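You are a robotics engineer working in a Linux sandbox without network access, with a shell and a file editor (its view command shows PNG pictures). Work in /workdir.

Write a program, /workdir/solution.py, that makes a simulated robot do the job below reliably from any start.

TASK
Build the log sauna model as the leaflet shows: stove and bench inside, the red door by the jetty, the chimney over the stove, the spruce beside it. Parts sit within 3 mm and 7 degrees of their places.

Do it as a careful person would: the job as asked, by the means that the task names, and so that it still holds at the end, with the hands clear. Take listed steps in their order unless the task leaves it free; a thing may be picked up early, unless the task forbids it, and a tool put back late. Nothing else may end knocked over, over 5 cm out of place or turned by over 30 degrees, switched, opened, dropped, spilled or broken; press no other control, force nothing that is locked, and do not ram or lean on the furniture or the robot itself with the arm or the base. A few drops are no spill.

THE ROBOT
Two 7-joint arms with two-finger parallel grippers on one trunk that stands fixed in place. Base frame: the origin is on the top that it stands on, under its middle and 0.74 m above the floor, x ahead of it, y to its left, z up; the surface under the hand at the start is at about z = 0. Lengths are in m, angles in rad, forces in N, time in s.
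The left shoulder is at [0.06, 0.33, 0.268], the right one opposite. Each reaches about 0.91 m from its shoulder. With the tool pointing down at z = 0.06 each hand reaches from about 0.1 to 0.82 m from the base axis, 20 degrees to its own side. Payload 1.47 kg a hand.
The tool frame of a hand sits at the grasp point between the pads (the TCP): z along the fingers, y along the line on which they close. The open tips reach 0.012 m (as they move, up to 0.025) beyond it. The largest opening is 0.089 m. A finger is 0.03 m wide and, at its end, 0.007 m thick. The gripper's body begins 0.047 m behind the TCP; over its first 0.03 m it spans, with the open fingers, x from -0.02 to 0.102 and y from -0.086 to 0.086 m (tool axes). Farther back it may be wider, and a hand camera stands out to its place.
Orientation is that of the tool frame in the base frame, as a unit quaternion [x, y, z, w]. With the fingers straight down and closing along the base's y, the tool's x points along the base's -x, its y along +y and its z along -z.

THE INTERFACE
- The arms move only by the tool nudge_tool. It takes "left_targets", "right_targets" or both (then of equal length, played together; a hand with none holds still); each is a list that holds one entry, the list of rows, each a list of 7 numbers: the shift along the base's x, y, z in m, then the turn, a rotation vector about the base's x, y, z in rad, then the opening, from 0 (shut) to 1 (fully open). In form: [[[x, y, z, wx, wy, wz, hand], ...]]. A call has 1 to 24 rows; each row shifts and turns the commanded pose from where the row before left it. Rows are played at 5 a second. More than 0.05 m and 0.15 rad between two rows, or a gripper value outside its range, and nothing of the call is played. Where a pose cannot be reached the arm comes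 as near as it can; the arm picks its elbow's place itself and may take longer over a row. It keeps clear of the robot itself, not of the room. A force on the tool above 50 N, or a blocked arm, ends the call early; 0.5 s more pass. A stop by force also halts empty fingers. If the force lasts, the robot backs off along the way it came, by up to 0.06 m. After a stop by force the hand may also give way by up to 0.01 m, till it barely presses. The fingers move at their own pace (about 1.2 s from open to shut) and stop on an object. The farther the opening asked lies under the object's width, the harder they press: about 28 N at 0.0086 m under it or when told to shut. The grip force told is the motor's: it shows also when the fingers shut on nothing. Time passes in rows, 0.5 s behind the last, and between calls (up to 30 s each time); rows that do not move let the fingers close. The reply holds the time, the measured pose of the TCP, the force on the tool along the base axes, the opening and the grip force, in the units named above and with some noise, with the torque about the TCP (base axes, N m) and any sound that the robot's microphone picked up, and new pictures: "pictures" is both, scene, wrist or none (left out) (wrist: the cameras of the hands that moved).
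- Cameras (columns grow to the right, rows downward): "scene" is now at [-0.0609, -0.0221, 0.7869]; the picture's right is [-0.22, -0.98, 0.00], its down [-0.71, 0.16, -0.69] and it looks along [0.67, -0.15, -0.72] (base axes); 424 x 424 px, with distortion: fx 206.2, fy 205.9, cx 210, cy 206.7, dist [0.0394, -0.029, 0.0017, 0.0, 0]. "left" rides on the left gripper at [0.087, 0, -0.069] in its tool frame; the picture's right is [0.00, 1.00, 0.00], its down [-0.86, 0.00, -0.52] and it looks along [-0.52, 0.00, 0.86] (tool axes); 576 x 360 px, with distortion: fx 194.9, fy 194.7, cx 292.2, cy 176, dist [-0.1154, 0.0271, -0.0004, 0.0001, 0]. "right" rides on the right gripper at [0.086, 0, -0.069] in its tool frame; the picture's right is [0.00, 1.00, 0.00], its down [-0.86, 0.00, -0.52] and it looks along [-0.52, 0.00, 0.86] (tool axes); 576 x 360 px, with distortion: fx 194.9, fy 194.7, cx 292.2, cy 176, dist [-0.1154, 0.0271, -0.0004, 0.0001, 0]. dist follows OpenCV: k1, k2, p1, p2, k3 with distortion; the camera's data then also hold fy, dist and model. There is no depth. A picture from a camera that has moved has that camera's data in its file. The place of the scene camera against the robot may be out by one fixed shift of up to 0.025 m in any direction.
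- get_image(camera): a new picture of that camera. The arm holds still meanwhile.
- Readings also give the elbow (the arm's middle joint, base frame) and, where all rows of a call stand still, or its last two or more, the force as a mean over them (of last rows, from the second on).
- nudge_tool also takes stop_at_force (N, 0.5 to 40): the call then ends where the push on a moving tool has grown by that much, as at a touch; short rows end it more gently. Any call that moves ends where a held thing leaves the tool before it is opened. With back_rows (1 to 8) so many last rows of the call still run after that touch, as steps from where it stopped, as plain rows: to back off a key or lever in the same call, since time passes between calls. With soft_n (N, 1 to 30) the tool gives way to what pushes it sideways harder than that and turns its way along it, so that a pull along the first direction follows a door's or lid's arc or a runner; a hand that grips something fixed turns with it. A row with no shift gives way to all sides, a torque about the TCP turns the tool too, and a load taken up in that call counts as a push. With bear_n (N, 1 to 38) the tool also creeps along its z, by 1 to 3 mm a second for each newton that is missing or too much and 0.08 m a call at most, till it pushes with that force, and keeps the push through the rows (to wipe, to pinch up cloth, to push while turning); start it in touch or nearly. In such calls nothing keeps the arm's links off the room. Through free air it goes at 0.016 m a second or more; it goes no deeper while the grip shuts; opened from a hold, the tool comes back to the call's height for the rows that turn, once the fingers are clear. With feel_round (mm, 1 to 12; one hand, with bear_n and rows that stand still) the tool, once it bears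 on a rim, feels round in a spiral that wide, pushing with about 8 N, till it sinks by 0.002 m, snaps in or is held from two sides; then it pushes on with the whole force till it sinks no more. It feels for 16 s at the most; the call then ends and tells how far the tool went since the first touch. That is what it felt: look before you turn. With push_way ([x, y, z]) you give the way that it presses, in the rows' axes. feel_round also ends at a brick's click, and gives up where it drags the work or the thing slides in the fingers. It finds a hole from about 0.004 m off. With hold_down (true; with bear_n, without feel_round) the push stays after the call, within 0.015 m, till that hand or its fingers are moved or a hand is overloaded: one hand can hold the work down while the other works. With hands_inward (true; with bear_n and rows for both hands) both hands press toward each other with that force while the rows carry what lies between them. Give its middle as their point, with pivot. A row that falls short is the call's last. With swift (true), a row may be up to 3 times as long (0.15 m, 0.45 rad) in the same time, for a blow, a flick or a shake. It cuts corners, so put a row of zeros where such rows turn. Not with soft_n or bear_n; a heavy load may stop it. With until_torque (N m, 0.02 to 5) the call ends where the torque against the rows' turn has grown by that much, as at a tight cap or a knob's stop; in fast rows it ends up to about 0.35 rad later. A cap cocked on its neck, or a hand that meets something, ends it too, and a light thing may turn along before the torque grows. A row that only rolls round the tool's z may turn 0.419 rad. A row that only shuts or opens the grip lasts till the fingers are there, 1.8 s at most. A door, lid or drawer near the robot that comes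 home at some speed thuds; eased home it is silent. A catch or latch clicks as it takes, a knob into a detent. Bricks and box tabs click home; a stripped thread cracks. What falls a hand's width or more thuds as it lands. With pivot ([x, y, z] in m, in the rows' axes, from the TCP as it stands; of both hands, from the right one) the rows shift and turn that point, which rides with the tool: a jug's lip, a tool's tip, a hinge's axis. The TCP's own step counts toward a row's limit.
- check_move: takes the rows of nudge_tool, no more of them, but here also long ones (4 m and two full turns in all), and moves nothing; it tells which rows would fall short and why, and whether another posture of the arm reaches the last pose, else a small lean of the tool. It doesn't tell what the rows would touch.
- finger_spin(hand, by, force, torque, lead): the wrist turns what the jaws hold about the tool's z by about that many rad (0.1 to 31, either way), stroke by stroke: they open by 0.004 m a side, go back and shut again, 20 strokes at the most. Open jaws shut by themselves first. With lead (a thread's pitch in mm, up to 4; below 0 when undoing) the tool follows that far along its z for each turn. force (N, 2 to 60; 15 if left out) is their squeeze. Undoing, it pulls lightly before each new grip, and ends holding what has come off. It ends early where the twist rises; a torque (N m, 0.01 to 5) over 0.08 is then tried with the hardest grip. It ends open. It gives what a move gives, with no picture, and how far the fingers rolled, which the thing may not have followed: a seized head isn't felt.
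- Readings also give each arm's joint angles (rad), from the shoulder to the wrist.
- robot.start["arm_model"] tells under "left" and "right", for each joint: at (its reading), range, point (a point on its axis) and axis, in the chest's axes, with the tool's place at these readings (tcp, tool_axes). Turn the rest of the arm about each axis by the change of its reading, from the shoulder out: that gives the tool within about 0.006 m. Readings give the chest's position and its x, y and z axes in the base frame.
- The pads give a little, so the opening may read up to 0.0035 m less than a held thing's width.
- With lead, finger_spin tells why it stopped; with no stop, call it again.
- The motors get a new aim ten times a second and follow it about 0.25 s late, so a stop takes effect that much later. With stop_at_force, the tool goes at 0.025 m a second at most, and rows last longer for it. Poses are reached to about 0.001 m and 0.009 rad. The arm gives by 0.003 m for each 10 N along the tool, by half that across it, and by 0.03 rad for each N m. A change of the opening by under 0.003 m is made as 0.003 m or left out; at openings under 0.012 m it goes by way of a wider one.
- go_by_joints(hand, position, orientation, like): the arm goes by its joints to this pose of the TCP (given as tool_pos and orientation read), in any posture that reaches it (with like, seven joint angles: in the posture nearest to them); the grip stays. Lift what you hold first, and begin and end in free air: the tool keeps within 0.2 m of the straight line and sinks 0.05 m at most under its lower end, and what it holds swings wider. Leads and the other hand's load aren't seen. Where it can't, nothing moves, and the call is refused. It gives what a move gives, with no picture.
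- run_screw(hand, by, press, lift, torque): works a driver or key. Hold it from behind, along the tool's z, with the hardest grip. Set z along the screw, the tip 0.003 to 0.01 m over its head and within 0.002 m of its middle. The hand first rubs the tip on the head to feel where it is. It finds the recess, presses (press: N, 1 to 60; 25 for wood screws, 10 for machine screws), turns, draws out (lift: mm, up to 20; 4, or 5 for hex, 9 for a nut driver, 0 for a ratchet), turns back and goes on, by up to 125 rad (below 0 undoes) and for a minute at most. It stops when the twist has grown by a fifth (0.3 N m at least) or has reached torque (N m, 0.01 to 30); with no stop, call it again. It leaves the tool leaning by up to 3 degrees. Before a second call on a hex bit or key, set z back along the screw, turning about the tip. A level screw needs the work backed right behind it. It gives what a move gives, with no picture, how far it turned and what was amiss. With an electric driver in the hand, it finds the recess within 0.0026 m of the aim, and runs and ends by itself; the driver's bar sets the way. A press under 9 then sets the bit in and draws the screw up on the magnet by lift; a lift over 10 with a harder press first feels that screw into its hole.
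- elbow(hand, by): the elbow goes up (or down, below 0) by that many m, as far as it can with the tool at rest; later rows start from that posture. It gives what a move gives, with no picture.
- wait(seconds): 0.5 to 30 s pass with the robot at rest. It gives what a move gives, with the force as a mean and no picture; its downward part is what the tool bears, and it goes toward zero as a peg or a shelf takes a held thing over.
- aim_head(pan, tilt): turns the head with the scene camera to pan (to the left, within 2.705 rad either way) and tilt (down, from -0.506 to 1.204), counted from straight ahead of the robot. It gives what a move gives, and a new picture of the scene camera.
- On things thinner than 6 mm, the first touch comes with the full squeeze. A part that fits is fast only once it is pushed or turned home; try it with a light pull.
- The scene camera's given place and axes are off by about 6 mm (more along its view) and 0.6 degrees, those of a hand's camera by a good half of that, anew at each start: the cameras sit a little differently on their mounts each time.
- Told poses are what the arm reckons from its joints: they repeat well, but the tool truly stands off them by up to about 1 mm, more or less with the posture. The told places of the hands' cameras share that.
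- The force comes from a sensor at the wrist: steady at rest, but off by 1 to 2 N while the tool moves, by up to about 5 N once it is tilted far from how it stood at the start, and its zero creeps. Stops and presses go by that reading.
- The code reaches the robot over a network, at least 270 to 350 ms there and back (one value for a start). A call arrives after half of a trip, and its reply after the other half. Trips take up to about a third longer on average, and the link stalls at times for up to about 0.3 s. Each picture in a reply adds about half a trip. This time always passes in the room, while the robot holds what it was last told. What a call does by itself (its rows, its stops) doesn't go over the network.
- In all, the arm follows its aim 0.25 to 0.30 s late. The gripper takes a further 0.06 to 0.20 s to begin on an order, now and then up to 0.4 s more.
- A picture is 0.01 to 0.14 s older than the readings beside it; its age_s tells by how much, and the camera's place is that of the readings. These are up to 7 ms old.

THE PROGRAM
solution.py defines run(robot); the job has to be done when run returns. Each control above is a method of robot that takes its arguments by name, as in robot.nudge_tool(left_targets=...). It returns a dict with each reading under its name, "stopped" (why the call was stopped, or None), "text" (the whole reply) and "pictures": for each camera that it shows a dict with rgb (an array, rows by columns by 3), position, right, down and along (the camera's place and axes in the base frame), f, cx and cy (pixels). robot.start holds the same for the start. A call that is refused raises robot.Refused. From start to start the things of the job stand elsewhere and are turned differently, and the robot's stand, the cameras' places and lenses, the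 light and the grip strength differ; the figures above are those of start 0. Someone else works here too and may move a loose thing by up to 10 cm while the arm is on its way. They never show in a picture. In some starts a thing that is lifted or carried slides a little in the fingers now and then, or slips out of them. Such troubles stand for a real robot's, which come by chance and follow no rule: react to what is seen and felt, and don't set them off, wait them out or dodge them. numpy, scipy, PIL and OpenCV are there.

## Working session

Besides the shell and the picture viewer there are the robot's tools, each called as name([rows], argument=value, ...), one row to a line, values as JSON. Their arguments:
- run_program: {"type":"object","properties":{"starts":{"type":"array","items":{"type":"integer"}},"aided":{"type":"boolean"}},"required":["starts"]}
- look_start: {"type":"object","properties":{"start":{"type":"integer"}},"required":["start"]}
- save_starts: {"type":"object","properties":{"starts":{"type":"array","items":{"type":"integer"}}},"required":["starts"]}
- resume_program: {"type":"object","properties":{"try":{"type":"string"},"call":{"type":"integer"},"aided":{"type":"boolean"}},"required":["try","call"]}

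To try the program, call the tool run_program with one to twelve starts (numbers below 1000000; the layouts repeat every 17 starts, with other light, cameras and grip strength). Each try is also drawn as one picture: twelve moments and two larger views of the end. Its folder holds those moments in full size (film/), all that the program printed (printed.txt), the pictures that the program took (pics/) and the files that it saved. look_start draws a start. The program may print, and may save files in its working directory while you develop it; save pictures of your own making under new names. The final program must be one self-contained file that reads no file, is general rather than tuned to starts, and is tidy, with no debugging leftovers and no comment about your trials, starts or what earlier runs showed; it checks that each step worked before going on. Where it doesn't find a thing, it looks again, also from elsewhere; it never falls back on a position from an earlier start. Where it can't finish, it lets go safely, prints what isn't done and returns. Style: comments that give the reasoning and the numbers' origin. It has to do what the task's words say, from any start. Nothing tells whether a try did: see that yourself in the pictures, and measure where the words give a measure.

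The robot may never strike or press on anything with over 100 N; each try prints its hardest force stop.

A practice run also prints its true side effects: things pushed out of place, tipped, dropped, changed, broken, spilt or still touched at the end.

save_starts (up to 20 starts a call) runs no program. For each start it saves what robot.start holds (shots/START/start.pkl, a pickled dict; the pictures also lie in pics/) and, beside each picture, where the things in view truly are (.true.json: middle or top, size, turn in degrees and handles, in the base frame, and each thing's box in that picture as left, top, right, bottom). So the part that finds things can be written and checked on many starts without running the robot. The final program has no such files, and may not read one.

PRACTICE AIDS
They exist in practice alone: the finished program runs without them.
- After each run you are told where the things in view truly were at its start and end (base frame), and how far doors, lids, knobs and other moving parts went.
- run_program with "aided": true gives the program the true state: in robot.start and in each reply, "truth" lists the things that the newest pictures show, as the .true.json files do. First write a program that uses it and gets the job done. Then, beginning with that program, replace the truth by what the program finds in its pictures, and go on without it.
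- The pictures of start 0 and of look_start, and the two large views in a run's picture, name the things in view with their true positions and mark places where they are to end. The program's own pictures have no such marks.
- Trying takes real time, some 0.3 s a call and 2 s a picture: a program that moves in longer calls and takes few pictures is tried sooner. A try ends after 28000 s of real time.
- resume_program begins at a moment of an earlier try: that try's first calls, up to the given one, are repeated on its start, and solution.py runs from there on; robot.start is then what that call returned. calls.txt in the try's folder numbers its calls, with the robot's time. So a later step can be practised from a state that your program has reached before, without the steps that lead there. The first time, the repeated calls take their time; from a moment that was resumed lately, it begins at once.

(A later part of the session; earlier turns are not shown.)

```bash
cd /workdir; cat src/30_reach.py src/40_camera.py src/45_fit.py
```

```text
# ---------------------------------------------------------------------------
# Reach and room
# ---------------------------------------------------------------------------

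class Chain:
    """One arm's kinematics, from the model that the robot gives of itself."""

    def __init__(self, start, side):
        model = start["arm_model"][side]
        chest = pose(start["chest position"], np.transpose(start["chest axes"]))
        self.at = np.array(model["at"])
        self.points = apply(chest, model["point"])
        self.axes = unit(np.array(model["axis"]) @ chest[:3, :3].T)
        self.tool = chest @ pose(model["tcp"], Rotation.from_matrix(np.transpose(model["tool_axes"])).as_matrix())
        self.shoulder = self.points[0]
        # Plans stay off the joints' ends, where the arm swings its elbow down to go on,
        # and off the straight elbow (0.4 rad), where it cannot follow a row.
        self.low, self.high = np.array(model["range"]).T + [[0.3], [-0.3]]
        self.low[3] = 0.6

    def forward(self, joints):
        """Tool poses, and each joint's point and axis, for a stack of postures."""
        rotation, shift, points, axes = np.eye(3)[None], np.zeros((len(joints), 3)), [], []
        for point, axis, angle in zip(self.points, self.axes, (joints - self.at).T[..., None, None]):
            points.append(rotation @ point + shift)
            axes.append(np.broadcast_to(rotation @ axis, shift.shape))
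            cross = np.cross(np.eye(3), axis)
            rotation = rotation @ (np.eye(3) + np.sin(angle) * cross + (1 - np.cos(angle)) * (cross @ cross))
            shift = points[-1] - rotation @ point
        return pose(shift, rotation) @ self.tool, np.stack(points, 1), np.stack(axes, 1)

    def solve(self, tools, seed=None):
        """Postures with the elbow at its highest (third joint at 0) and whether they reach the poses."""
        joints = self.rough_postures(tools) if seed is None else np.array(seed, float)
        joints[:, 2] = 0
        busy = np.arange(len(tools))
        for _ in range(25):
            reached, points, axes = self.forward(joints[busy])
            error = twist_between(reached, tools[busy]) * [1, 1, 1, 0.3, 0.3, 0.3]
            jacobian = np.concatenate([np.cross(axes, reached[:, None, :3, 3] - points), 0.3 * axes], 2)
            jacobian[:, 2] = 0
            damped = jacobian.transpose(0, 2, 1) @ jacobian + 1e-4 * np.eye(6)
            step = (jacobian @ np.linalg.solve(damped, error[..., None]))[..., 0]
            joints[busy] += step / np.maximum(1, np.abs(step).max(1, keepdims=True) / 0.5)
            joints[:, 3] = np.maximum(joints[:, 3], 0.5)
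            busy = busy[length(error) > 0.5 * MM]
            if not len(busy):
                break
        joints[:, 6] = (joints[:, 6] + np.pi) % (2 * np.pi) - np.pi
        reaches = ((joints > self.low) & (joints < self.high)).all(1)
        reaches[busy] = False
        return joints, reaches

    def rough_postures(self, tools):
        """A half-bent arm that faces each pose's wrist, with the hand rolled to suit."""
        way = apply(tools, [[0, 0, -0.25]])[:, 0] - self.shoulder
        joints = np.tile([0, 0.3, 0, 1.6, 0, 1.2, 0], (len(tools), 1))
        joints[:, 0] = self.axes[0, 2] * np.arctan2(way[:, 1], way[:, 0])
        roll = Rotation.from_matrix((inverse(self.forward(joints)[0]) @ tools)[:, :3, :3]).as_quat()
        sense = np.sign(self.axes[6] @ self.tool[:3, 2])
        joints[:, 6] = sense * 2 * np.arctan(roll[:, 2] / (roll[:, 3] + 1e-12))
        return joints

    def spine(self, joints):
        """Points along the middle of the arm's tubes, which are about LINK_RADIUS thick."""
        tools, points, axes = self.forward(joints)
        shoulder, upper, elbow, wrist, flange = (points[:, j] for j in (0, 2, 3, 4, 6))
        # The upper arm leaves the shoulder on the right-hand side and bends back to the middle.
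        side = shoulder - 0.065 * axes[:, 1]
        bend = side + 0.12 * unit(upper - shoulder)
        corner = wrist + axes[:, 4] * ((elbow - wrist) * axes[:, 4]).sum(1, keepdims=True)
        lines = ((shoulder, upper), (side, bend), (elbow, corner), (corner, wrist), (wrist, flange))
        return np.concatenate([np.linspace(a, b, n, axis=1) for (a, b), n in zip(lines, (12, 5, 3, 9, 4))], 1)


LINK_RADIUS = 0.05
LINK_UNDERSIDE = LINK_RADIUS * np.array([(*p, -np.sqrt(1 - r * r)) for r, n in ((0, 1), (0.6, 6), (0.95, 8))
                                         for p in circle(r, n)])


class Relief:
    """A height map of the table and what stands on it, with cells of 1 mm. A pose that is free
    in such a map can also be reached from straight above, which is how the hands come and go."""

    def __init__(self, things, area=((0.1, 0.85), (-1.2, 1.0)), floor=0.0):
        self.corner, self.floor = np.array(area)[:, 0], floor
        self.height = np.full(np.rint(np.ptp(area, axis=1) / MM).astype(int), floor, np.float32)
        self.widened = {0: self.height}
        for thing in things:
            self.add(thing)

    def add(self, thing):
        self.widened = {0: self.height}
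        for solid in thing.shape.solids:
            self.add_solid(solid, thing.pose)

    def add_solid(self, solid, place):
        (i0, i1), (j0, j1) = ((cells.min(), cells.max() + 1) for cells in self.cells(apply(place, solid.corners)))
        x, y = np.ogrid[i0:i1, j0:j1]
        x, y = x * MM + self.corner[0], y * MM + self.corner[1]
        top, bottom = np.inf, -np.inf
        for a, b, c, d in solid.planes @ inverse(place):
            z = -(a * x + b * y + d) / (c + 1e-12)
            top, bottom = (np.minimum(top, z), bottom) if c + 1e-12 > 0 else (top, np.maximum(bottom, z))
        window = self.height[i0:i1, j0:j1]
        np.maximum(window, np.where(top >= bottom, top, self.floor), out=window, casting="unsafe")

    def cells(self, points):
        return [((points[..., k] - corner) / MM + 0.5).clip(0, size - 1).astype(int)
                for k, (corner, size) in enumerate(zip(self.corner.tolist(), self.height.shape))]

    def under(self, points, margin=0):
        """The greatest height within so many mm of each point."""
        if margin not in self.widened:
            disc = cv2.getStructuringElement(cv2.MORPH_ELLIPSE if margin < 8 else cv2.MORPH_RECT, (2 * margin + 1,) * 2)
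            self.widened[margin] = cv2.dilate(self.height, disc)
        i, j = self.cells(points)
        return self.widened[margin].ravel()[i * self.height.shape[1] + j]

    def headroom(self, points, margin):
        """For each set of points, how far it could sink with that margin to the sides."""
        return (points[..., 2] - self.under(points, margin)).min(-1)

    def let_down(self, shape, place, pivot):
        """The pose in which a thing comes to rest if its weight acts at the pivot: it may lean on a tray's edge."""
        for _ in range(3):
            points = apply(place, shape.skin(4 * MM))
            centre = apply(place, shape.middle) + pivot
            lifts = np.c_[np.ones(len(points)), (points - centre)[:, :2]]
            lift, slope_x, slope_y = linprog([1, 0, 0], -lifts, points[:, 2] - self.under(points),
                                             bounds=[(None, None), (-0.15, 0.15), (-0.15, 0.15)]).x
            place = twisted(pose(centre), [0, 0, lift, slope_y, -slope_x, 0]) @ pose(-centre) @ place
        return place

    def arm_headroom(self, chain, joints, margin=4):
        points = chain.spine(joints)[:, :, None] + LINK_UNDERSIDE
        return self.headroom(points.reshape(len(joints), -1, 3), margin)


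# ---------------------------------------------------------------------------
# Pictures
# ---------------------------------------------------------------------------

# Colours as measured on the parts against the table's white: ln(red / green), ln(green / blue) and the
# mean ln of the three, then their spreads. Shade changes the last one most.
COLOURS = {
    "wood": ((0.27, 0.4, -0.8), (0.08, 0.11, 0.55)), "pale": ((0.14, 0.23, -0.2), (0.05, 0.07, 0.35)),
    "brick": ((0.56, 0.2, -1.2), (0.15, 0.12, 0.4)), "red": ((0.5, 0.0, -1.0), (0.15, 0.1, 0.4)),
    "grass": ((-0.18, 0.4, -0.7), (0.07, 0.12, 0.4)), "fir": ((-0.28, 0.25, -1.15), (0.1, 0.1, 0.35)),
    "water": ((-0.31, -0.17, -0.3), (0.1, 0.07, 0.3)), "slate": ((0.0, -0.04, -1.25), (0.05, 0.05, 0.23)),
    "iron": ((0.0, -0.01, -1.35), (0.06, 0.06, 0.28)), "stone": ((0.02, 0.01, -0.28), (0.04, 0.04, 0.16)),
    "bark": ((0.3, 0.3, -1.2), (0.2, 0.2, 0.5)), "glass": ((0.1, 0.15, -0.7), (0.2, 0.3, 0.6)),
    "white": ((0.01, 0.02, -0.05), (0.04, 0.05, 0.2)),
}


class Camera:
    """A hand camera's lens, and how it truly sits on its mount (found by calibration)."""

    def __init__(self, picture):
        self.height, self.width = picture["rgb"].shape[:2]
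        self.focal = np.array([picture["f"], picture["fy"]])
        self.centre = np.array([picture["cx"], picture["cy"]])
        self.distortion = np.array(picture["dist"], float)
        self.correction = np.eye(4)
        self.white = None

    def balance(self, view):
        """Take the white from a wide picture of the table, which is the brightest large thing in it."""
        pixels = view.rgb[view.open_pixels]
        least = pixels.min(1)
        self.white = np.median(pixels[least > np.percentile(least, 75)], 0)

    def project(self, points):
        """Pixels of points in the camera's frame; what lies beside or behind it lands off the picture."""
        k1, k2, p1, p2, _ = self.distortion.tolist()
        (fx, fy), (cx, cy) = self.focal.tolist(), self.centre.tolist()
        depth = np.maximum(points[..., 2], 1e-4)
        x, y = (points[..., 0] / depth).clip(-2.5, 2.5), (points[..., 1] / depth).clip(-2.5, 2.5)
        r2 = x * x + y * y
        scale = 1 + r2 * (k1 + k2 * r2) + 2 * p1 * y + 2 * p2 * x
        return np.stack([(x * scale + p2 * r2) * fx + cx, (y * scale + p1 * r2) * fy + cy], -1)

    def rays(self):
        """The line of sight of every pixel."""
        pixels = np.stack(np.meshgrid(np.arange(self.width), np.arange(self.height)), -1).astype(float)
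        matrix = np.c_[np.diag([*self.focal, 0])[:, :2], [*self.centre, 1]]
        flat = cv2.undistortPointsIter(pixels.reshape(-1, 1, 2), matrix, self.distortion, None, None, (3, 40, 1e-4))
        return unit(np.dstack([flat.reshape(pixels.shape), np.ones(pixels.shape[:2])]))

    def past_the_hand(self, opening_mm, correction):
        """The pixels that look past the hand itself, less a rim of 3 pixels."""
        eye = inverse(CAMERA_MOUNT @ np.frombuffer(correction).reshape(4, 4))
        hand = np.zeros((self.height, self.width), np.uint8)
        for solid in hand_shape(opening_mm * MM).solids:
            points = apply(eye, solid.corners)
            if solid.colour in ("pad", "finger"):
                cv2.fillConvexPoly(hand, cv2.convexHull(np.rint(self.project(points)).astype(np.int32)), 1)
        # The front edge of the gripper's body cuts off the foot of the picture.
        hand[int(self.project(apply(eye, [0.026, 0, -0.046]))[1]):] = 1
        return cv2.erode(1 - hand, np.ones((7, 7)), borderValue=0) > 0


class View:
    """One picture of a hand camera."""

    def __init__(self, camera, picture, opening):
        self.camera, self.opening = camera, opening
        self.rgb = picture["rgb"].astype(np.float32)
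        axes = np.transpose([picture["right"], picture["down"], picture["along"]])
        self.told = pose(picture["position"], Rotation.from_matrix(axes).as_matrix())
        # The camera's told place agrees with the pictures better than the tool's told place does.
        self.tool = self.told @ inverse(CAMERA_MOUNT)

    @property
    def pose(self):
        return self.told @ self.camera.correction

    def project(self, points):
        back = inverse(self.pose).astype(points.dtype)
        return self.camera.project(apply(back, points.reshape(-1, 3)).reshape(points.shape))

    def read(self, image, pixels, layer=0):
        """An image's values at the nearest pixels; beyond the picture, those of its border."""
        column = (pixels[..., 0] + 0.5).clip(0, self.camera.width - 1).astype(int)
        row = (pixels[..., 1] + 0.5).clip(0, self.camera.height - 1).astype(int)
        return image.ravel()[(layer * self.camera.height + row) * self.camera.width + column]

    @functools.lru_cache(maxsize=60)
    def likeness(self, colour):
        """How like that colour each pixel is: near 1 within one spread, a half at two.
        Of the colours that are not listed it is only known that they are not white."""
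        if colour not in COLOURS:
            return 1 - self.likeness("white")
        red, green, blue = cv2.split(np.log(cv2.GaussianBlur(self.rgb, (0, 0), 0.6) / self.camera.white + 0.03))
        measures = red - green, green - blue, (red + green + blue) / 3
        off = sum(((measure - usual) / spread) ** 2 for measure, usual, spread in zip(measures, *COLOURS[colour]))
        return 1 / (1 + (off / 4) ** 2)

    def edge_nearness(self):
        """For eight directions: 255 on the picture's edges that run that way, fading over 4 pixels."""
        smooth = cv2.GaussianBlur(np.log(self.rgb + 12), (0, 0), 0.9)
        slopes = np.stack([cv2.Sobel(smooth, -1, 1, 0), cv2.Sobel(smooth, -1, 0, 1)], -1)
        slope = np.take_along_axis(slopes, length(slopes).argmax(2)[..., None, None], 2)[:, :, 0]
        on_edge = cv2.Canny(*cv2.split((100 * slope).astype(np.int16)), 15, 30, L2gradient=True) > 0
        maps = []
        for angle in np.arange(8) * np.pi / 8:
            along = np.abs(unit(slope) @ [np.cos(angle), np.sin(angle)]) < np.sin(20 * DEG)
            away = cv2.distanceTransform(1 - (on_edge & along).astype(np.uint8), cv2.DIST_L2, 3)
            maps.append(255 * np.maximum(1 - away / 4, 0))
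        return np.array(maps, np.uint8)

    @property
    def open_pixels(self):
        return self.camera.past_the_hand(round(self.opening / MM), self.camera.correction.round(4).tobytes())


# ---------------------------------------------------------------------------
# Exact poses from edges
# ---------------------------------------------------------------------------

class Thing:
    """Something on the table, or in a hand: its pose is then in that hand's tool frame."""

    def __init__(self, kind, place, held=False):
        self.kind, self.pose, self.held = kind, place, held
        self.support, self.examined = 0.0, False    # how well pictures speak for it; whether close ones did
        self.redness = 0.0

    @property
    def shape(self):
        return self.kind.shape

    @property
    def middle(self):
        return apply(self.pose, self.shape.middle)

    def frame(self, view):
        """From the frame that the pose is given in to the camera's."""
        return inverse(view.pose) @ view.tool if self.held else inverse(view.pose)

    def seen_from(self, view):
        return self.frame(view) @ self.pose


def unhidden(view, points, things):
    """Which of the points (camera frame) are in the picture and behind neither the hand nor these things."""
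    seen = view.read(view.open_pixels, view.camera.project(points))
    for thing in things:
        if seen.any():
            back = inverse(thing.seen_from(view))
            seen[seen] = ~thing.shape.hides(apply(back, points[seen]), back[:3, 3])
    return seen


def facing(edges, eye):
    """Which edge points show from the eye (or from a stack of eyes), if nothing stands in front of them."""
    front1, front2 = (eye @ normal.T > (edges.point * normal).sum(1) for normal in (edges.n1, edges.n2))
    return edges.sharp & (front1 | front2) | edges.convex & (front1 != front2)


def visible_edges(view, thing, others):
    """Numbers of the thing's edge points that should show in the picture."""
    edges, place = thing.shape.edges, thing.seen_from(view)
    chosen = np.flatnonzero(facing(edges, inverse(place)[:3, 3]))
    points = apply(place, edges.point[chosen] + 0.15 * MM * edges.outward[chosen])
    return chosen[unhidden(view, points, [thing] + [other for other in others if other is not thing])]


def nearest_edges(view, pixels, normals, reach):
    """How far along each normal the picture has an edge (the strongest near one), and a weight for it."""
    steps = np.arange(-reach - 1, reach + 1.01, 0.25)
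    profile = 0
    for aside in (-1, 0, 1):
        where = pixels[:, None] + steps[:, None] * normals[:, None] + aside * (normals[:, None, ::-1] * [1, -1])
        profile = profile + cv2.remap(view.rgb, where.astype(np.float32), None, cv2.INTER_CUBIC) / 3
    slope, steps = length(profile[:, 6:] - profile[:, :-6]), steps[4:-4]
    before, here, after = slope[:, :-2], slope[:, 1:-1], slope[:, 2:]
    merit = here * ((here >= after) & (here > before)) * np.exp(-(steps / reach) ** 2)
    best = np.arange(len(merit)), merit.argmax(1)
    between = 0.125 * (before - after)[best] / np.minimum((before - 2 * here + after)[best], -1e-6)
    # Grain and noise make slopes of up to about 6 grey levels.
    weight = np.clip((here[best] - 6) / 25, 0, 1) * (merit[best] > 0)
    return steps[best[1]] + np.clip(between, -0.25, 0.25), weight


def refine(doubts, views, others=(), camera=None, reaches=(4, 3, 2, 1.5, 1.5)):
    """Move things till their edges lie on those of the pictures (Gauss-Newton, from wide to narrow).

    doubts maps each thing to how far its present pose may be out (a twist's six standard deviations;
    None holds it fast). With camera, that camera's place on its mount is fitted too.
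    Returns, for each thing, the share of its visible edges that the pictures bear out."""
    things = list(doubts)
    start = [thing.pose for thing in things]
    # The mount is stated to be off by a few mm and tenths of a degree.
    spread = [np.full(6, 1e-7) if d is None else d for d in doubts.values()] + [[5 * MM] * 3 + [0.01] * 3]
    stiffness = 1 / np.concatenate(spread) ** 2
    others = things + [other for other in others if other not in doubts]
    for count, reach in enumerate(reaches):
        if count in (0, len(reaches) - 2):
            pairs = [(k, view, visible_edges(view, thing, others)) for k, thing in enumerate(things) for view in views]
        away = [twist_between(before, thing.pose) for before, thing in zip(start, things)]
        away.append(twist_between(np.eye(4), camera.correction) if camera else np.zeros(6))
        normal, right = np.diag(stiffness), -stiffness * np.concatenate(away)
        agreed, shown = np.zeros(len(things)), np.zeros(len(things))
        for k, view, chosen in pairs:
            if len(chosen) < 5:
                continue
            thing, project = things[k], view.camera.project
            place = thing.seen_from(view)
            points = apply(place, thing.shape.edges.point[chosen])
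            pixels = project(points)
            gradient = (project(points[:, None] + 1e-5 * np.eye(3)) - pixels[:, None]) / 1e-5
            tangents = np.einsum("ni,nij->nj", thing.shape.edges.along[chosen] @ place[:3, :3].T, gradient)
            normals = unit(tangents[:, ::-1] * [1, -1])
            offset, weight = nearest_edges(view, pixels, normals, reach)
            agreed[k] += (np.minimum(3 * weight, 1) * (np.abs(offset) < 1)).sum()
            shown[k] += len(chosen)
            # Points nearer than 2 pixels to each other tell no more than one would.
            weight *= np.minimum(length(tangents) * thing.shape.spacing / 2, 1) / (1 + (3 * offset / reach) ** 2)
            pull = np.einsum("nij,nj->ni", gradient, normals)
            turned = thing.frame(view)[:3, :3]
            jacobian = np.c_[pull @ turned, np.cross(points - place[:3, 3], pull) @ turned,
                             -pull, np.cross(pull, points)]
            jacobian[:, 6:] *= view.camera is camera
            unknowns = np.r_[6 * k:6 * k + 6, -6:0]
            normal[np.ix_(unknowns, unknowns)] += jacobian.T @ (jacobian * weight[:, None])
            right[unknowns] += jacobian.T @ (offset * weight)
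        *steps, mount_step = np.linalg.solve(normal, right).reshape(-1, 6)
        for thing, step in zip(things, steps):
            thing.pose = twisted(thing.pose, step)
        if camera:
            camera.correction = camera.correction @ twisted(np.eye(4), mount_step)
    return dict(zip(things, agreed / np.maximum(shown, 1)))


def edge_match(thing, places, views):
    """How near the pictures' edges would lie to the thing's own in each of these poses (up to 1)."""
    edges = thing.shape.edges
    some = np.linspace(0, len(edges.point) - 1, 150 if edges.sharp.mean() > 0.5 else 300).astype(int)
    edges = SimpleNamespace(**{name: column[some] for name, column in vars(edges).items()})
    total, count = 0, 1e-9
    for view in views:
        seen = thing.frame(view) @ places
        pixels, onward = (view.camera.project(apply(seen, edges.point + step * edges.along).astype(np.float32))
                          for step in (0, MM))
        shown = facing(edges, inverse(seen)[:, :3, 3]) & view.read(view.open_pixels, pixels)
        layer = np.rint(np.arctan2(*(onward - pixels).T[::-1]).T * 8 / np.pi).astype(int) % 8
        total, count = total + (view.read(view.edge_nearness, pixels, layer) * shown).sum(1) / 255, count + shown.sum(1)
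    return total / count


def doubt(across, up, lean, yaw):
    """Standard deviations of a pose, in mm and degrees."""
    return np.array([across * MM, across * MM, up * MM, lean * DEG, lean * DEG, yaw * DEG])
```

```bash
cd /workdir; cat src/55_plan.py src/60_arm.py
```

```text
# ---------------------------------------------------------------------------
# Grips, and chains of them that take a part from where it lies to its place
# ---------------------------------------------------------------------------

# Ways to come at a part or to leave it: the play of each jaw and the room outside it (mm), and a cost.
JAW_PLAYS = ((7, 4, 0.0), (4, 3, 0.6), (2.5, 2, 1.5), (1.5, 1, 4.0))
HOVER = 0.045           # the hand stops this far above a grip or a place, to look
# Costs count a slant of 40 degrees as 1. On that scale:
REGRIP_COST, HANDOVER_COST, DRAG_COST = 6.0, 12.0, 28.0


class Grips(SimpleNamespace):
    """A table of grips on a part: the tool's pose in the part's frame, the width between the jaws,
    a cost, and a number shared by the grips that come from the same direction."""

    def __getitem__(self, chosen):
        return Grips(**{name: column[chosen] for name, column in vars(self).items()})

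    def best_by_direction(self, costs, count):
        order = np.lexsort((costs, self.direction))
        rank = np.arange(len(order)) - np.searchsorted(self.direction[order], self.direction[order])
        return order[(rank < count) & np.isfinite(costs[order])]


@functools.cache
def all_grips(kind):
    shape, rows = kind.shape, []
    steps = np.arange(-shape.radius, shape.radius, MM)
    for number, axis in enumerate(kind.grip_axes):
        start = -Z if abs(axis[2]) < 0.5 else X
        cells = shape.middle + np.reshape(steps[:, None, None] * start + steps[:, None] * np.cross(axis, start), (-1, 3))
        enter, leave = shape.crossings(cells, np.tile(axis, (len(cells), 1)))
        hit = enter < leave
        near, far = np.where(hit, enter, np.inf).min(1), np.where(hit, leave, -np.inf).max(1)
        cells, near, far = cells[hit.any(1)] - shape.middle, near[hit.any(1)], far[hit.any(1)]
        for step in range(24):
            way = turn(*axis * step * 15 * DEG) @ start
            side = np.cross(axis, way)
            x, z = cells @ side, cells @ way
            for aside in np.arange(-4, 5) * (10 * MM if np.ptp(x) > 0.06 else 5 * MM):
                lane, wider_lane = np.abs(x - aside) < 16 * MM, np.abs(x - aside) < 18 * MM
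                for tip in (z[lane].min() + np.array([6, 9, 12, 16, 21, 28, 36, 45]) * MM if lane.any() else ()):
                    between, about = lane & (z < tip), wider_lane & (z < tip + 2 * MM)
                    low, high = near[between].min(), far[between].max()
                    # The jaws must meet faces or ridges. On a slope they would squeeze the part out.
                    if max(low - near[about].min(), far[about].max() - high) > 0.4 * MM or tip > z[lane].max() + 3 * MM:
                        continue
                    touched = between & (z > tip - 38 * MM) & (near < low + 0.6 * MM) & (far > high - 0.6 * MM)
                    if touched.sum() < 12 or high - low > 0.06:
                        continue
                    lever = length(cells[touched].mean(0) * [1, 1, 0.5])
                    cost = 30 / np.sqrt(touched.sum() + 20) + (lever / 0.03) ** 2 + abs(aside) / 0.05
                    tcp = shape.middle + aside * side + (low + high) / 2 * axis + (tip - fingertip(high - low)) * way
                    rows += [(pose(tcp, np.transpose([flip * side, flip * axis, way])), high - low, cost,
                              100 * number + 2 * step + (flip > 0)) for flip in (1, -1)]
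    return Grips(**dict(zip(("tool", "width", "cost", "direction"), map(np.array, zip(*rows)))))


@functools.lru_cache(maxsize=40)
def own_relief(kind, up):
    """The part alone, with this direction of it upward and its middle at the origin, and its pose there."""
    place = pose(rotation=turn_onto(up, UP)) @ pose(-kind.shape.middle)
    return Relief([Thing(kind, place)], around((0, 0), 0.14), floor=-1.0), place


def room_for_hand(kind, grips, place, relief):
    """For grips on a part in this pose: the cost of the widest play that the
    surroundings and the part itself leave the jaws (inf: none), and that play."""
    own, own_place = own_relief(kind, tuple(place[2, :3].round(2)))
    costs, plays = np.full(len(grips.tool), np.inf), np.zeros(len(grips.tool))
    tools, own_tools = ((T @ grips.tool).astype(np.float32) for T in (place, own_place))
    widths = np.round(grips.width / MM) * MM
    # Slanted by more than 70 degrees, the hand's body meets the table before the fingers get anywhere.
    worth_trying = tools[:, 2, 2] < -np.cos(70 * DEG)
    for width in np.unique(widths[worth_trying]):
        for play, room, cost in JAW_PLAYS:
            left = np.flatnonzero(worth_trying & (widths == width) & np.isinf(costs))
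            opening = width + 2 * play * MM
            pads, rest = hand_points(opening)
            # The tips come forward as the jaws close.
            over_ground = 2 * MM + max(fingertip(width) - fingertip(opening), 0)
            for frames, ground, points, margin, least in (
                    (tools, relief, pads, room, over_ground), (own_tools, own, pads, int(play > 3), 0),
                    (tools, relief, rest, room + 3, 5 * MM), (own_tools, own, rest, 3, 2 * MM)):
                left = left[ground.headroom(apply(frames[left], points), margin) > least]
            costs[left], plays[left] = cost, play * MM
    return costs, plays


def posture_costs(chain, tools, relief):
    """How awkward it is for an arm to come down onto these poses (inf: it cannot)."""
    costs = np.full(len(tools), np.inf)
    near = np.flatnonzero(length(apply(tools, [[0, 0, -0.22]])[:, 0] - chain.shoulder) < 0.78)
    if len(near):
        joints, reaches = chain.solve(tools[near])
        near, joints = near[reaches], joints[reaches]
    if len(near):
        above, reaches = chain.solve(shifted(tools[near], HOVER * UP), joints)
        clear = relief.arm_headroom(chain, joints)
        to_ends = np.minimum(joints - chain.low, chain.high - joints)
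        slant = np.arccos(np.clip(-tools[near, 2, 2], -1, 1))
        cost = ((slant / (40 * DEG)) ** 2 + (np.maximum(1 - to_ends / 0.3, 0) ** 2).sum(1)
                + np.maximum(1 - clear / 0.025, 0) * 2 + np.maximum(np.abs(above - joints).max(1) - 0.25, 0) * 5)
        costs[near] = np.where(reaches & (clear > 0), cost, np.inf)
    return costs


def access_costs(kind, grips, places, relief, arms):
    """What it costs to take a part from each pose, or to leave it there: by pose, arm and grip."""
    costs = np.full((len(places), len(arms), len(grips.tool)), np.inf, np.float32)
    room = np.array([room_for_hand(kind, grips, place, relief)[0] for place in places]).reshape(costs.shape[::2])
    where, which = np.nonzero(np.isfinite(room))
    for k, arm in enumerate(arms):
        for some in np.array_split(np.arange(len(where)), len(where) // 2000 + 1):
            i, j = where[some], which[some]
            costs[i, k, j] = room[i, j] + arm.reluctance + posture_costs(arm.chain, places[i] @ grips.tool[j], relief)
    return costs


def cheapest(costs):
    return np.unravel_index(costs.argmin(), costs.shape)


def resting_poses(kind, relief, arms):
    """Poses in which a part may be set down on the way: on roomy, flat spots within easy reach."""
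    pitch = 4 * MM
    spots = np.dstack(np.meshgrid(np.arange(0.25, 0.85, pitch), np.arange(-1.0, 0.9, pitch)))
    ground = relief.under(spots, 2)
    flat = (cv2.dilate(ground, None) - cv2.erode(ground, None) < MM) & (np.abs(ground - TRAY_HEIGHT / 2) < 6 * MM)
    room = cv2.distanceTransform(flat.astype(np.uint8), cv2.DIST_L2, 5) * pitch
    # The arms are most agile about 0.52 m from their shoulders.
    strains = [np.abs(length(spots - arm.chain.shoulder[:2]) - 0.52) for arm in arms]
    poses = []
    for strain in strains + [np.max(strains, 0)]:
        best = cheapest(np.where(room > 0.025, 0.3 * strain - np.minimum(room, 0.08), np.inf))
        room[length(spots - spots[best]) < 0.05] = 0
        for down in kind.downs:
            poses.extend(kind.resting(down, *spots[best], np.arange(12) * 30 * DEG, ground[best]))
    points = apply(np.array(poses), kind.shape.skin(8 * MM))
    level = relief.under(points, 7).max(1) - relief.under(points).min(1) < MM
    return np.array(poses)[level]


def hands_clear(first, seconds):
    """Which of the second grips leave 4 mm between the two hands, as the one comes and the other goes."""
    clear = seconds.tool[:, :3, 2] @ first.tool[:3, 2] < np.cos(75 * DEG)
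    for k in np.flatnonzero(clear):
        for holder, mover in ((first, seconds[k]), (seconds[k], first)):
            points = np.vstack(hand_points(mover.width + 14 * MM))[::3]
            points = np.vstack([points - back * Z for back in (0, 0.015, 0.03)])
            between = inverse(holder.tool) @ mover.tool
            clear[k] = clear[k] and hand_shape(holder.width).depths(apply(between, points)).min() > 4 * MM
    return clear


def meeting_pose(arms, grips, relief):
    """The part's pose in the air in which two arms hold it best with these grips, and its cost."""
    random = np.random.default_rng(0)
    places = pose(random.uniform([0.42, -0.15, 0.2], [0.6, 0.15, 0.3], (4000, 3)), Rotation.random(4000, 0).as_matrix())
    tools = [places @ grip.tool for grip in grips]
    # Each hand comes from its own side and rather from above.
    inward = (tools[0] - tools[1])[:, :3, 2] @ unit(arms[1].chain.shoulder - arms[0].chain.shoulder)
    fit = (inward > 0.9) & (np.maximum(tools[0][:, 2, 2], tools[1][:, 2, 2]) < -0.2)
    costs = np.where(fit, 0, np.inf)
    for arm, tool, grip in zip(arms, tools, grips):
        for back in (0, 0.1):
            fit = np.isfinite(costs)
            stand = tool[fit] @ pose(-back * Z)
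            room = relief.headroom(apply(stand, hand_points(grip.width)[1]), 20)
            costs[fit] += np.where(room > 0.03, posture_costs(arm.chain, stand, relief) / 2, np.inf)
    return places[costs.argmin()], costs.min()


class Move(SimpleNamespace):
    """The next move of a part: an arm takes it (in this frame, one of its symmetries) with a grip,
    perhaps hands it over, and sets it down in a pose, which is final or not. The cost is that of the whole way."""
    handover = drag = None


def plan_direct(part, goals, to_goals, relief, arms):
    grips = all_grips(part.kind)
    totals = access_costs(part.kind, grips, part.pose[None], relief, arms) + grips.cost + to_goals
    goal, arm, grip = best = cheapest(totals)
    return Move(cost=totals[best], part=part, frame=np.eye(4), arm=arms[arm], grip=grips[grip], place=goals[goal], final=True)


def plan_detour(part, goals, to_goals, relief, arms):
    """The best way with up to three stops, or with a handover, to turn the part over or to change arms."""
    kind, grips = part.kind, all_grips(part.kind)
    from_here = access_costs(kind, grips, part.pose @ kind.symmetries, relief, arms)
    chosen = np.unique(np.concatenate([grips.best_by_direction(grips.cost + costs, 3)
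                                       for costs in (0, *from_here.min(0), *to_goals.min(0))]))
    grips, from_here = grips[chosen], from_here[..., chosen]
    rests = resting_poses(kind, relief, arms)
    places = np.concatenate([goals, rests])
    access = np.concatenate([to_goals[..., chosen], access_costs(kind, grips, rests, relief, arms)])
    # Backward from the goal: the cost of finishing from each pose, and from each grip.
    from_place = np.where(np.arange(len(places)) < len(goals), 0, np.inf)
    for _ in range(4):
        onward = access + from_place[:, None, None]
        from_place[len(goals):] = REGRIP_COST + (access + grips.cost + onward.min(0)).min((1, 2))[len(goals):]
    taking, finishing = from_here.min(0) + grips.cost, onward.min(0)

    def move(cost, first, last):
        place = onward[(slice(None), *last)].argmin()
        return Move(cost=cost, part=part, frame=kind.symmetries[from_here[(slice(None), *first)].argmin()],
                    arm=arms[first[0]], grip=grips[first[1]], place=places[place], final=place < len(goals))

    best = move((taking + finishing).min(), *[cheapest(taking + finishing)] * 2)
    for giver, taker in itertools.permutations(range(len(arms)), 2):
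        for first in np.argsort(taking[giver])[:60]:
            totals = HANDOVER_COST + taking[giver, first] + grips.cost + finishing[taker]
            seconds = np.argsort(totals)[:min((totals < best.cost - 1).sum(), 100)]
            for second in seconds[hands_clear(grips[first], grips[seconds])][:1]:
                meeting, cost = meeting_pose((arms[giver], arms[taker]), (grips[first], grips[second]), relief)
                if totals[second] + cost / 2 < best.cost:
                    best = move(totals[second] + cost / 2, (giver, first), (taker, second))
                    best.handover = SimpleNamespace(arm=arms[taker], grip=grips[second], place=meeting)
    return best


def pressing_pose(part, places, relief, arms):
    """The cost, the arm and the tool's pose (in the part's frame) for a shut hand to press on
    the middle of the part's top, and to stay on it through these poses of the part."""
    own, own_place = own_relief(part.kind, tuple(part.pose[2, :3].round(2)))
    top = apply(part.pose, part.shape.balance)
    top[2] = part.middle[2] + own.under(apply(own_place, part.shape.balance[None]), 4)[0]
    yaw, pitch = (grid.ravel() for grid in np.meshgrid(np.arange(24) * 15 * DEG, np.arange(-5, 6) * 13 * DEG))
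    tools = hand_pose(np.zeros(3), yaw, pitch)
    # A slanted hand bears on an edge of its tips.
    tools = pose(top, tools[:, :3, :3]) @ pose(np.outer(np.sign(pitch), 0.016 * X) - fingertip(0) * Z)
    tools = inverse(part.pose) @ tools
    choices = []
    for arm in arms:
        costs = arm.reluctance + np.zeros(len(tools))
        for place in places:
            pads, rest = (apply(place @ tools, points) for points in hand_points(0))
            clear = (relief.headroom(pads, 3) > 2 * MM) & (relief.headroom(rest, 6) > 6 * MM)
            costs += np.where(clear, posture_costs(arm.chain, place @ tools, relief), np.inf) / len(places)
        choices.append((costs.min(), arm, tools[costs.argmin()]))
    return min(choices, key=lambda choice: choice[0])


def plan_drag(part, relief, arms):
    """A way over level ground to where the jaws can get at a part that lies hemmed in or too far out."""
    kind, middle = part.kind, pose(part.middle)
    steps = np.stack(np.meshgrid(np.arange(-25, 26), np.arange(-25, 26), np.arange(-7, 8), indexing="ij"), -1)
    twists = np.zeros((steps[..., 0].size, 6))
    twists[:, [0, 1, 5]] = steps.reshape(-1, 3) * [8 * MM, 8 * MM, 9 * DEG]
    places = (twisted(middle, twists) @ inverse(middle) @ part.pose).reshape(*steps.shape[:3], 4, 4)
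    # The part may brush past things: its outline is taken 3 mm smaller. Its middle has to stay borne.
    points = part.shape.skin(8 * MM)
    points = points - 3 * MM * np.sign(points - part.shape.middle) * (np.abs(points - part.shape.middle) > 3 * MM)
    ground = relief.under(part.middle[None])[0]
    free = np.array([relief.under(apply(row, points)).max(-1) < ground + 5 * MM for row in places])
    free &= relief.under(apply(places, 0.7 * (points[::10] - part.shape.middle) + part.shape.middle)).min(-1) > ground - MM
    here = (steps == 0).all(-1)
    distance = np.where(here, 0, np.inf)
    for _ in range(45):
        distance = np.where(free | here, np.minimum(distance, minimum_filter(distance, 3) + 1), np.inf)
    cells = np.random.default_rng(0).permutation(np.argwhere(np.isfinite(distance)))[:150]
    grips = all_grips(kind)
    grips = grips[np.isfinite(room_for_hand(kind, grips, part.pose, Relief([], floor=ground))[0])]
    grips = grips[grips.best_by_direction(grips.cost, 3)]
    access = access_costs(kind, grips, places[tuple(cells.T)], relief, arms).min(1) + grips.cost
    # The place is to allow several good grips, not just one.
    costs = np.sort(access, 1)[:, :8].mean(1) + 0.15 * distance[tuple(cells.T)]
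    for k in np.argsort(costs)[:min(np.isfinite(costs).sum(), 20)]:
        way = [cells[k]]
        while distance[tuple(way[0])]:
            before = np.argwhere((np.abs(steps - steps[tuple(way[0])]).max(-1) == 1) & (distance < distance[tuple(way[0])]))
            way.insert(0, before[length(steps[tuple(before.T)]).argmin()])
        way = places[tuple(np.transpose(way))]
        cost, arm, tool = pressing_pose(part, way[np.linspace(0, len(way) - 1, 4).astype(int)], relief, arms)
        if np.isfinite(cost):
            return Move(cost=DRAG_COST + cost + costs[k], part=part, arm=arm, drag=SimpleNamespace(tool=tool, way=way))
    return Move(cost=np.inf)


def plan(parts, goal, relief_without, arms):
    """The next move that brings one of these like parts to the goal at the least cost (inf: there is none)."""
    kind = parts[0].kind
    goals = goal @ kind.symmetries
    to_goals = access_costs(kind, all_grips(kind), goals, relief_without(*parts), arms)
    best = Move(cost=np.inf)
    for good_enough, planner in ((4.0, lambda part: plan_direct(part, goals, to_goals, relief_without(part), arms)),
                                 (4.0 + REGRIP_COST, lambda part: plan_detour(part, goals, to_goals, relief_without(part), arms)),
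                                 (DRAG_COST, lambda part: plan_drag(part, relief_without(part), arms))):
        for part in parts:
            if best.cost > good_enough:
                best = min(best, planner(part), key=lambda move: move.cost)
    return best


# ---------------------------------------------------------------------------
# Moving an arm
# ---------------------------------------------------------------------------

TRAVEL_HEIGHT = 0.085   # above the tallest loose part, wherever someone may have put it


class Arm:
    def __init__(self, robot, side):
        self.robot, self.side = robot, side
        self.chain = Chain(robot.start, side)
        self.camera = Camera(robot.start["pictures"][side])
        self.offset = np.zeros(6)       # from the told tool pose to the one that the last picture implies
        self.asked_opening = FULL_OPENING
        self.load = None                # the Thing in the fingers; its pose is then in the tool's frame
        self.parked = self.calibrated = False
        self.read(robot.start)

    def read(self, reply):
        self.told = pose(reply[self.side + "_tool_pos"],
                         Rotation.from_quat(reply[self.side + "_orientation"]).as_matrix())
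        self.joints = np.array(reply[self.side + "_joint angles"])
        self.opening = reply[self.side + "_opening"]
        self.force = np.array(reply[self.side + "_force"])

    @property
    def pose(self):
        return twisted(self.told, self.offset)

    @property
    def reluctance(self):
        """The cost of waking this arm: the other one has to be parked for it."""
        return 1.5 * self.parked + 1.5 * (not self.calibrated)

    def call(self, control, **arguments):
        try:
            reply = getattr(self.robot, control)(**arguments)
        except self.robot.Refused as refusal:
            raise Trouble(f"the robot refused a move: {refusal}") from refusal
        self.read(reply)
        return reply

    def play(self, twists, **options):
        rows = [[*map(float, twist), min(1.0, self.asked_opening / FULL_OPENING)] for twist in twists]
        return self.call("nudge_tool", **{self.side + "_targets": [rows]}, **options)

    def slide(self, goal, step=0.025, touch=None):
        """Go in a straight line. With touch (N) stop where the tool meets something, and tell if it did."""
        twist = twist_between(self.pose, goal)
        count = int(max(length(twist[:3]) / step, length(twist[3:]) / 0.1)) + 1
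        # A last row at rest lets the arm catch up with its aim before it is read.
        rows = [twist / count] * count + [np.zeros(6)]
        for first in range(0, len(rows), 24):
            stopped = self.play(rows[first:first + 24], **({"stop_at_force": touch} if touch else {}))["stopped"]
            if stopped and not touch:
                raise Trouble(stopped)
            if stopped:
                return True
        return False

    def rise(self, height):
        self.slide(shifted(self.pose, height * UP), 0.01 if height < 0.06 else 0.025)

    def approach(self, goal, way, stops, touch):
        """Come to the goal from that way, setting the course right at each of these distances from it,
        for the arm misses by up to a millimetre. Tell how far short a touch ended it (0: none did)."""
        for distance in (*stops, 0):
            if self.slide(shifted(goal, distance * way), 5 * MM, touch):
                return (self.pose - goal)[:3, 3] @ way
        return 0.0

    def open_to(self, opening):
        opening = float(np.clip(opening, 0, FULL_OPENING))
        if opening != self.asked_opening:
            self.asked_opening = opening
            self.play([np.zeros(6)])

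    def look(self):
        picture = self.play([np.zeros(6)], pictures="wrist")["pictures"][self.side]
        view = View(self.camera, picture, self.opening)
        self.offset = twist_between(self.told, view.tool)
        return view

    def outline(self):
        """Points on the hand and on what it holds, in the tool's frame."""
        points = np.vstack(hand_points(self.opening))
        return np.vstack([points, apply(self.load.pose, self.load.shape.skin(8 * MM))]) if self.load else points

    def travel(self, goal, relief):
        """Go by the joints, on the lowest way that is clear: it may begin with a rise and end with a descent."""
        for level in np.arange(TRAVEL_HEIGHT + 0.025, 0.45, 0.025):
            ends = np.array([self.pose, goal])
            rises = np.maximum(level - ends[:, 2, 3], 0)
            ends[:, 2, 3] += rises
            joints, reaches = self.chain.solve(ends)
            # The arm may stand in another posture than the planned ones, but rises much as they would.
            joints[0] = self.joints + (joints[0] - self.chain.solve(self.pose[None])[0][0])
            way = np.linspace(*joints, 40)
            links, hand = relief.arm_headroom(self.chain, way), apply(self.chain.forward(way)[0], self.outline())
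            # 20 mm all round, since the robot's own path and goal posture differ a little from these.
            if (reaches[1] and links.min() > min(links[0], links[-1], 0) - 5 * MM
                    and relief.headroom(hand, 20).min() > 20 * MM and hand[..., 2].min() > TRAVEL_HEIGHT):
                break
        else:
            raise Trouble("no clear way for the arm")
        self.parked = False
        if rises[0]:
            self.rise(rises[0])
        stopped = self.call("go_by_joints", hand=self.side, position=ends[1, :3, 3].tolist(), like=joints[1].tolist(),
                            orientation=Rotation.from_matrix(ends[1, :3, :3]).as_quat().tolist())["stopped"]
        if stopped:
            raise Trouble(stopped)
        if rises[1] and self.slide(goal, touch=8):
            raise Trouble("the hand met something on its way down")

    def park(self, relief):
        """Stand high up and far out to the arm's own side."""
        if not self.parked:
            side = np.sign(self.chain.shoulder[1])
            self.travel(hand_pose([0.3, 0.72 * side, 0.35], side), relief)
            self.parked = True
```

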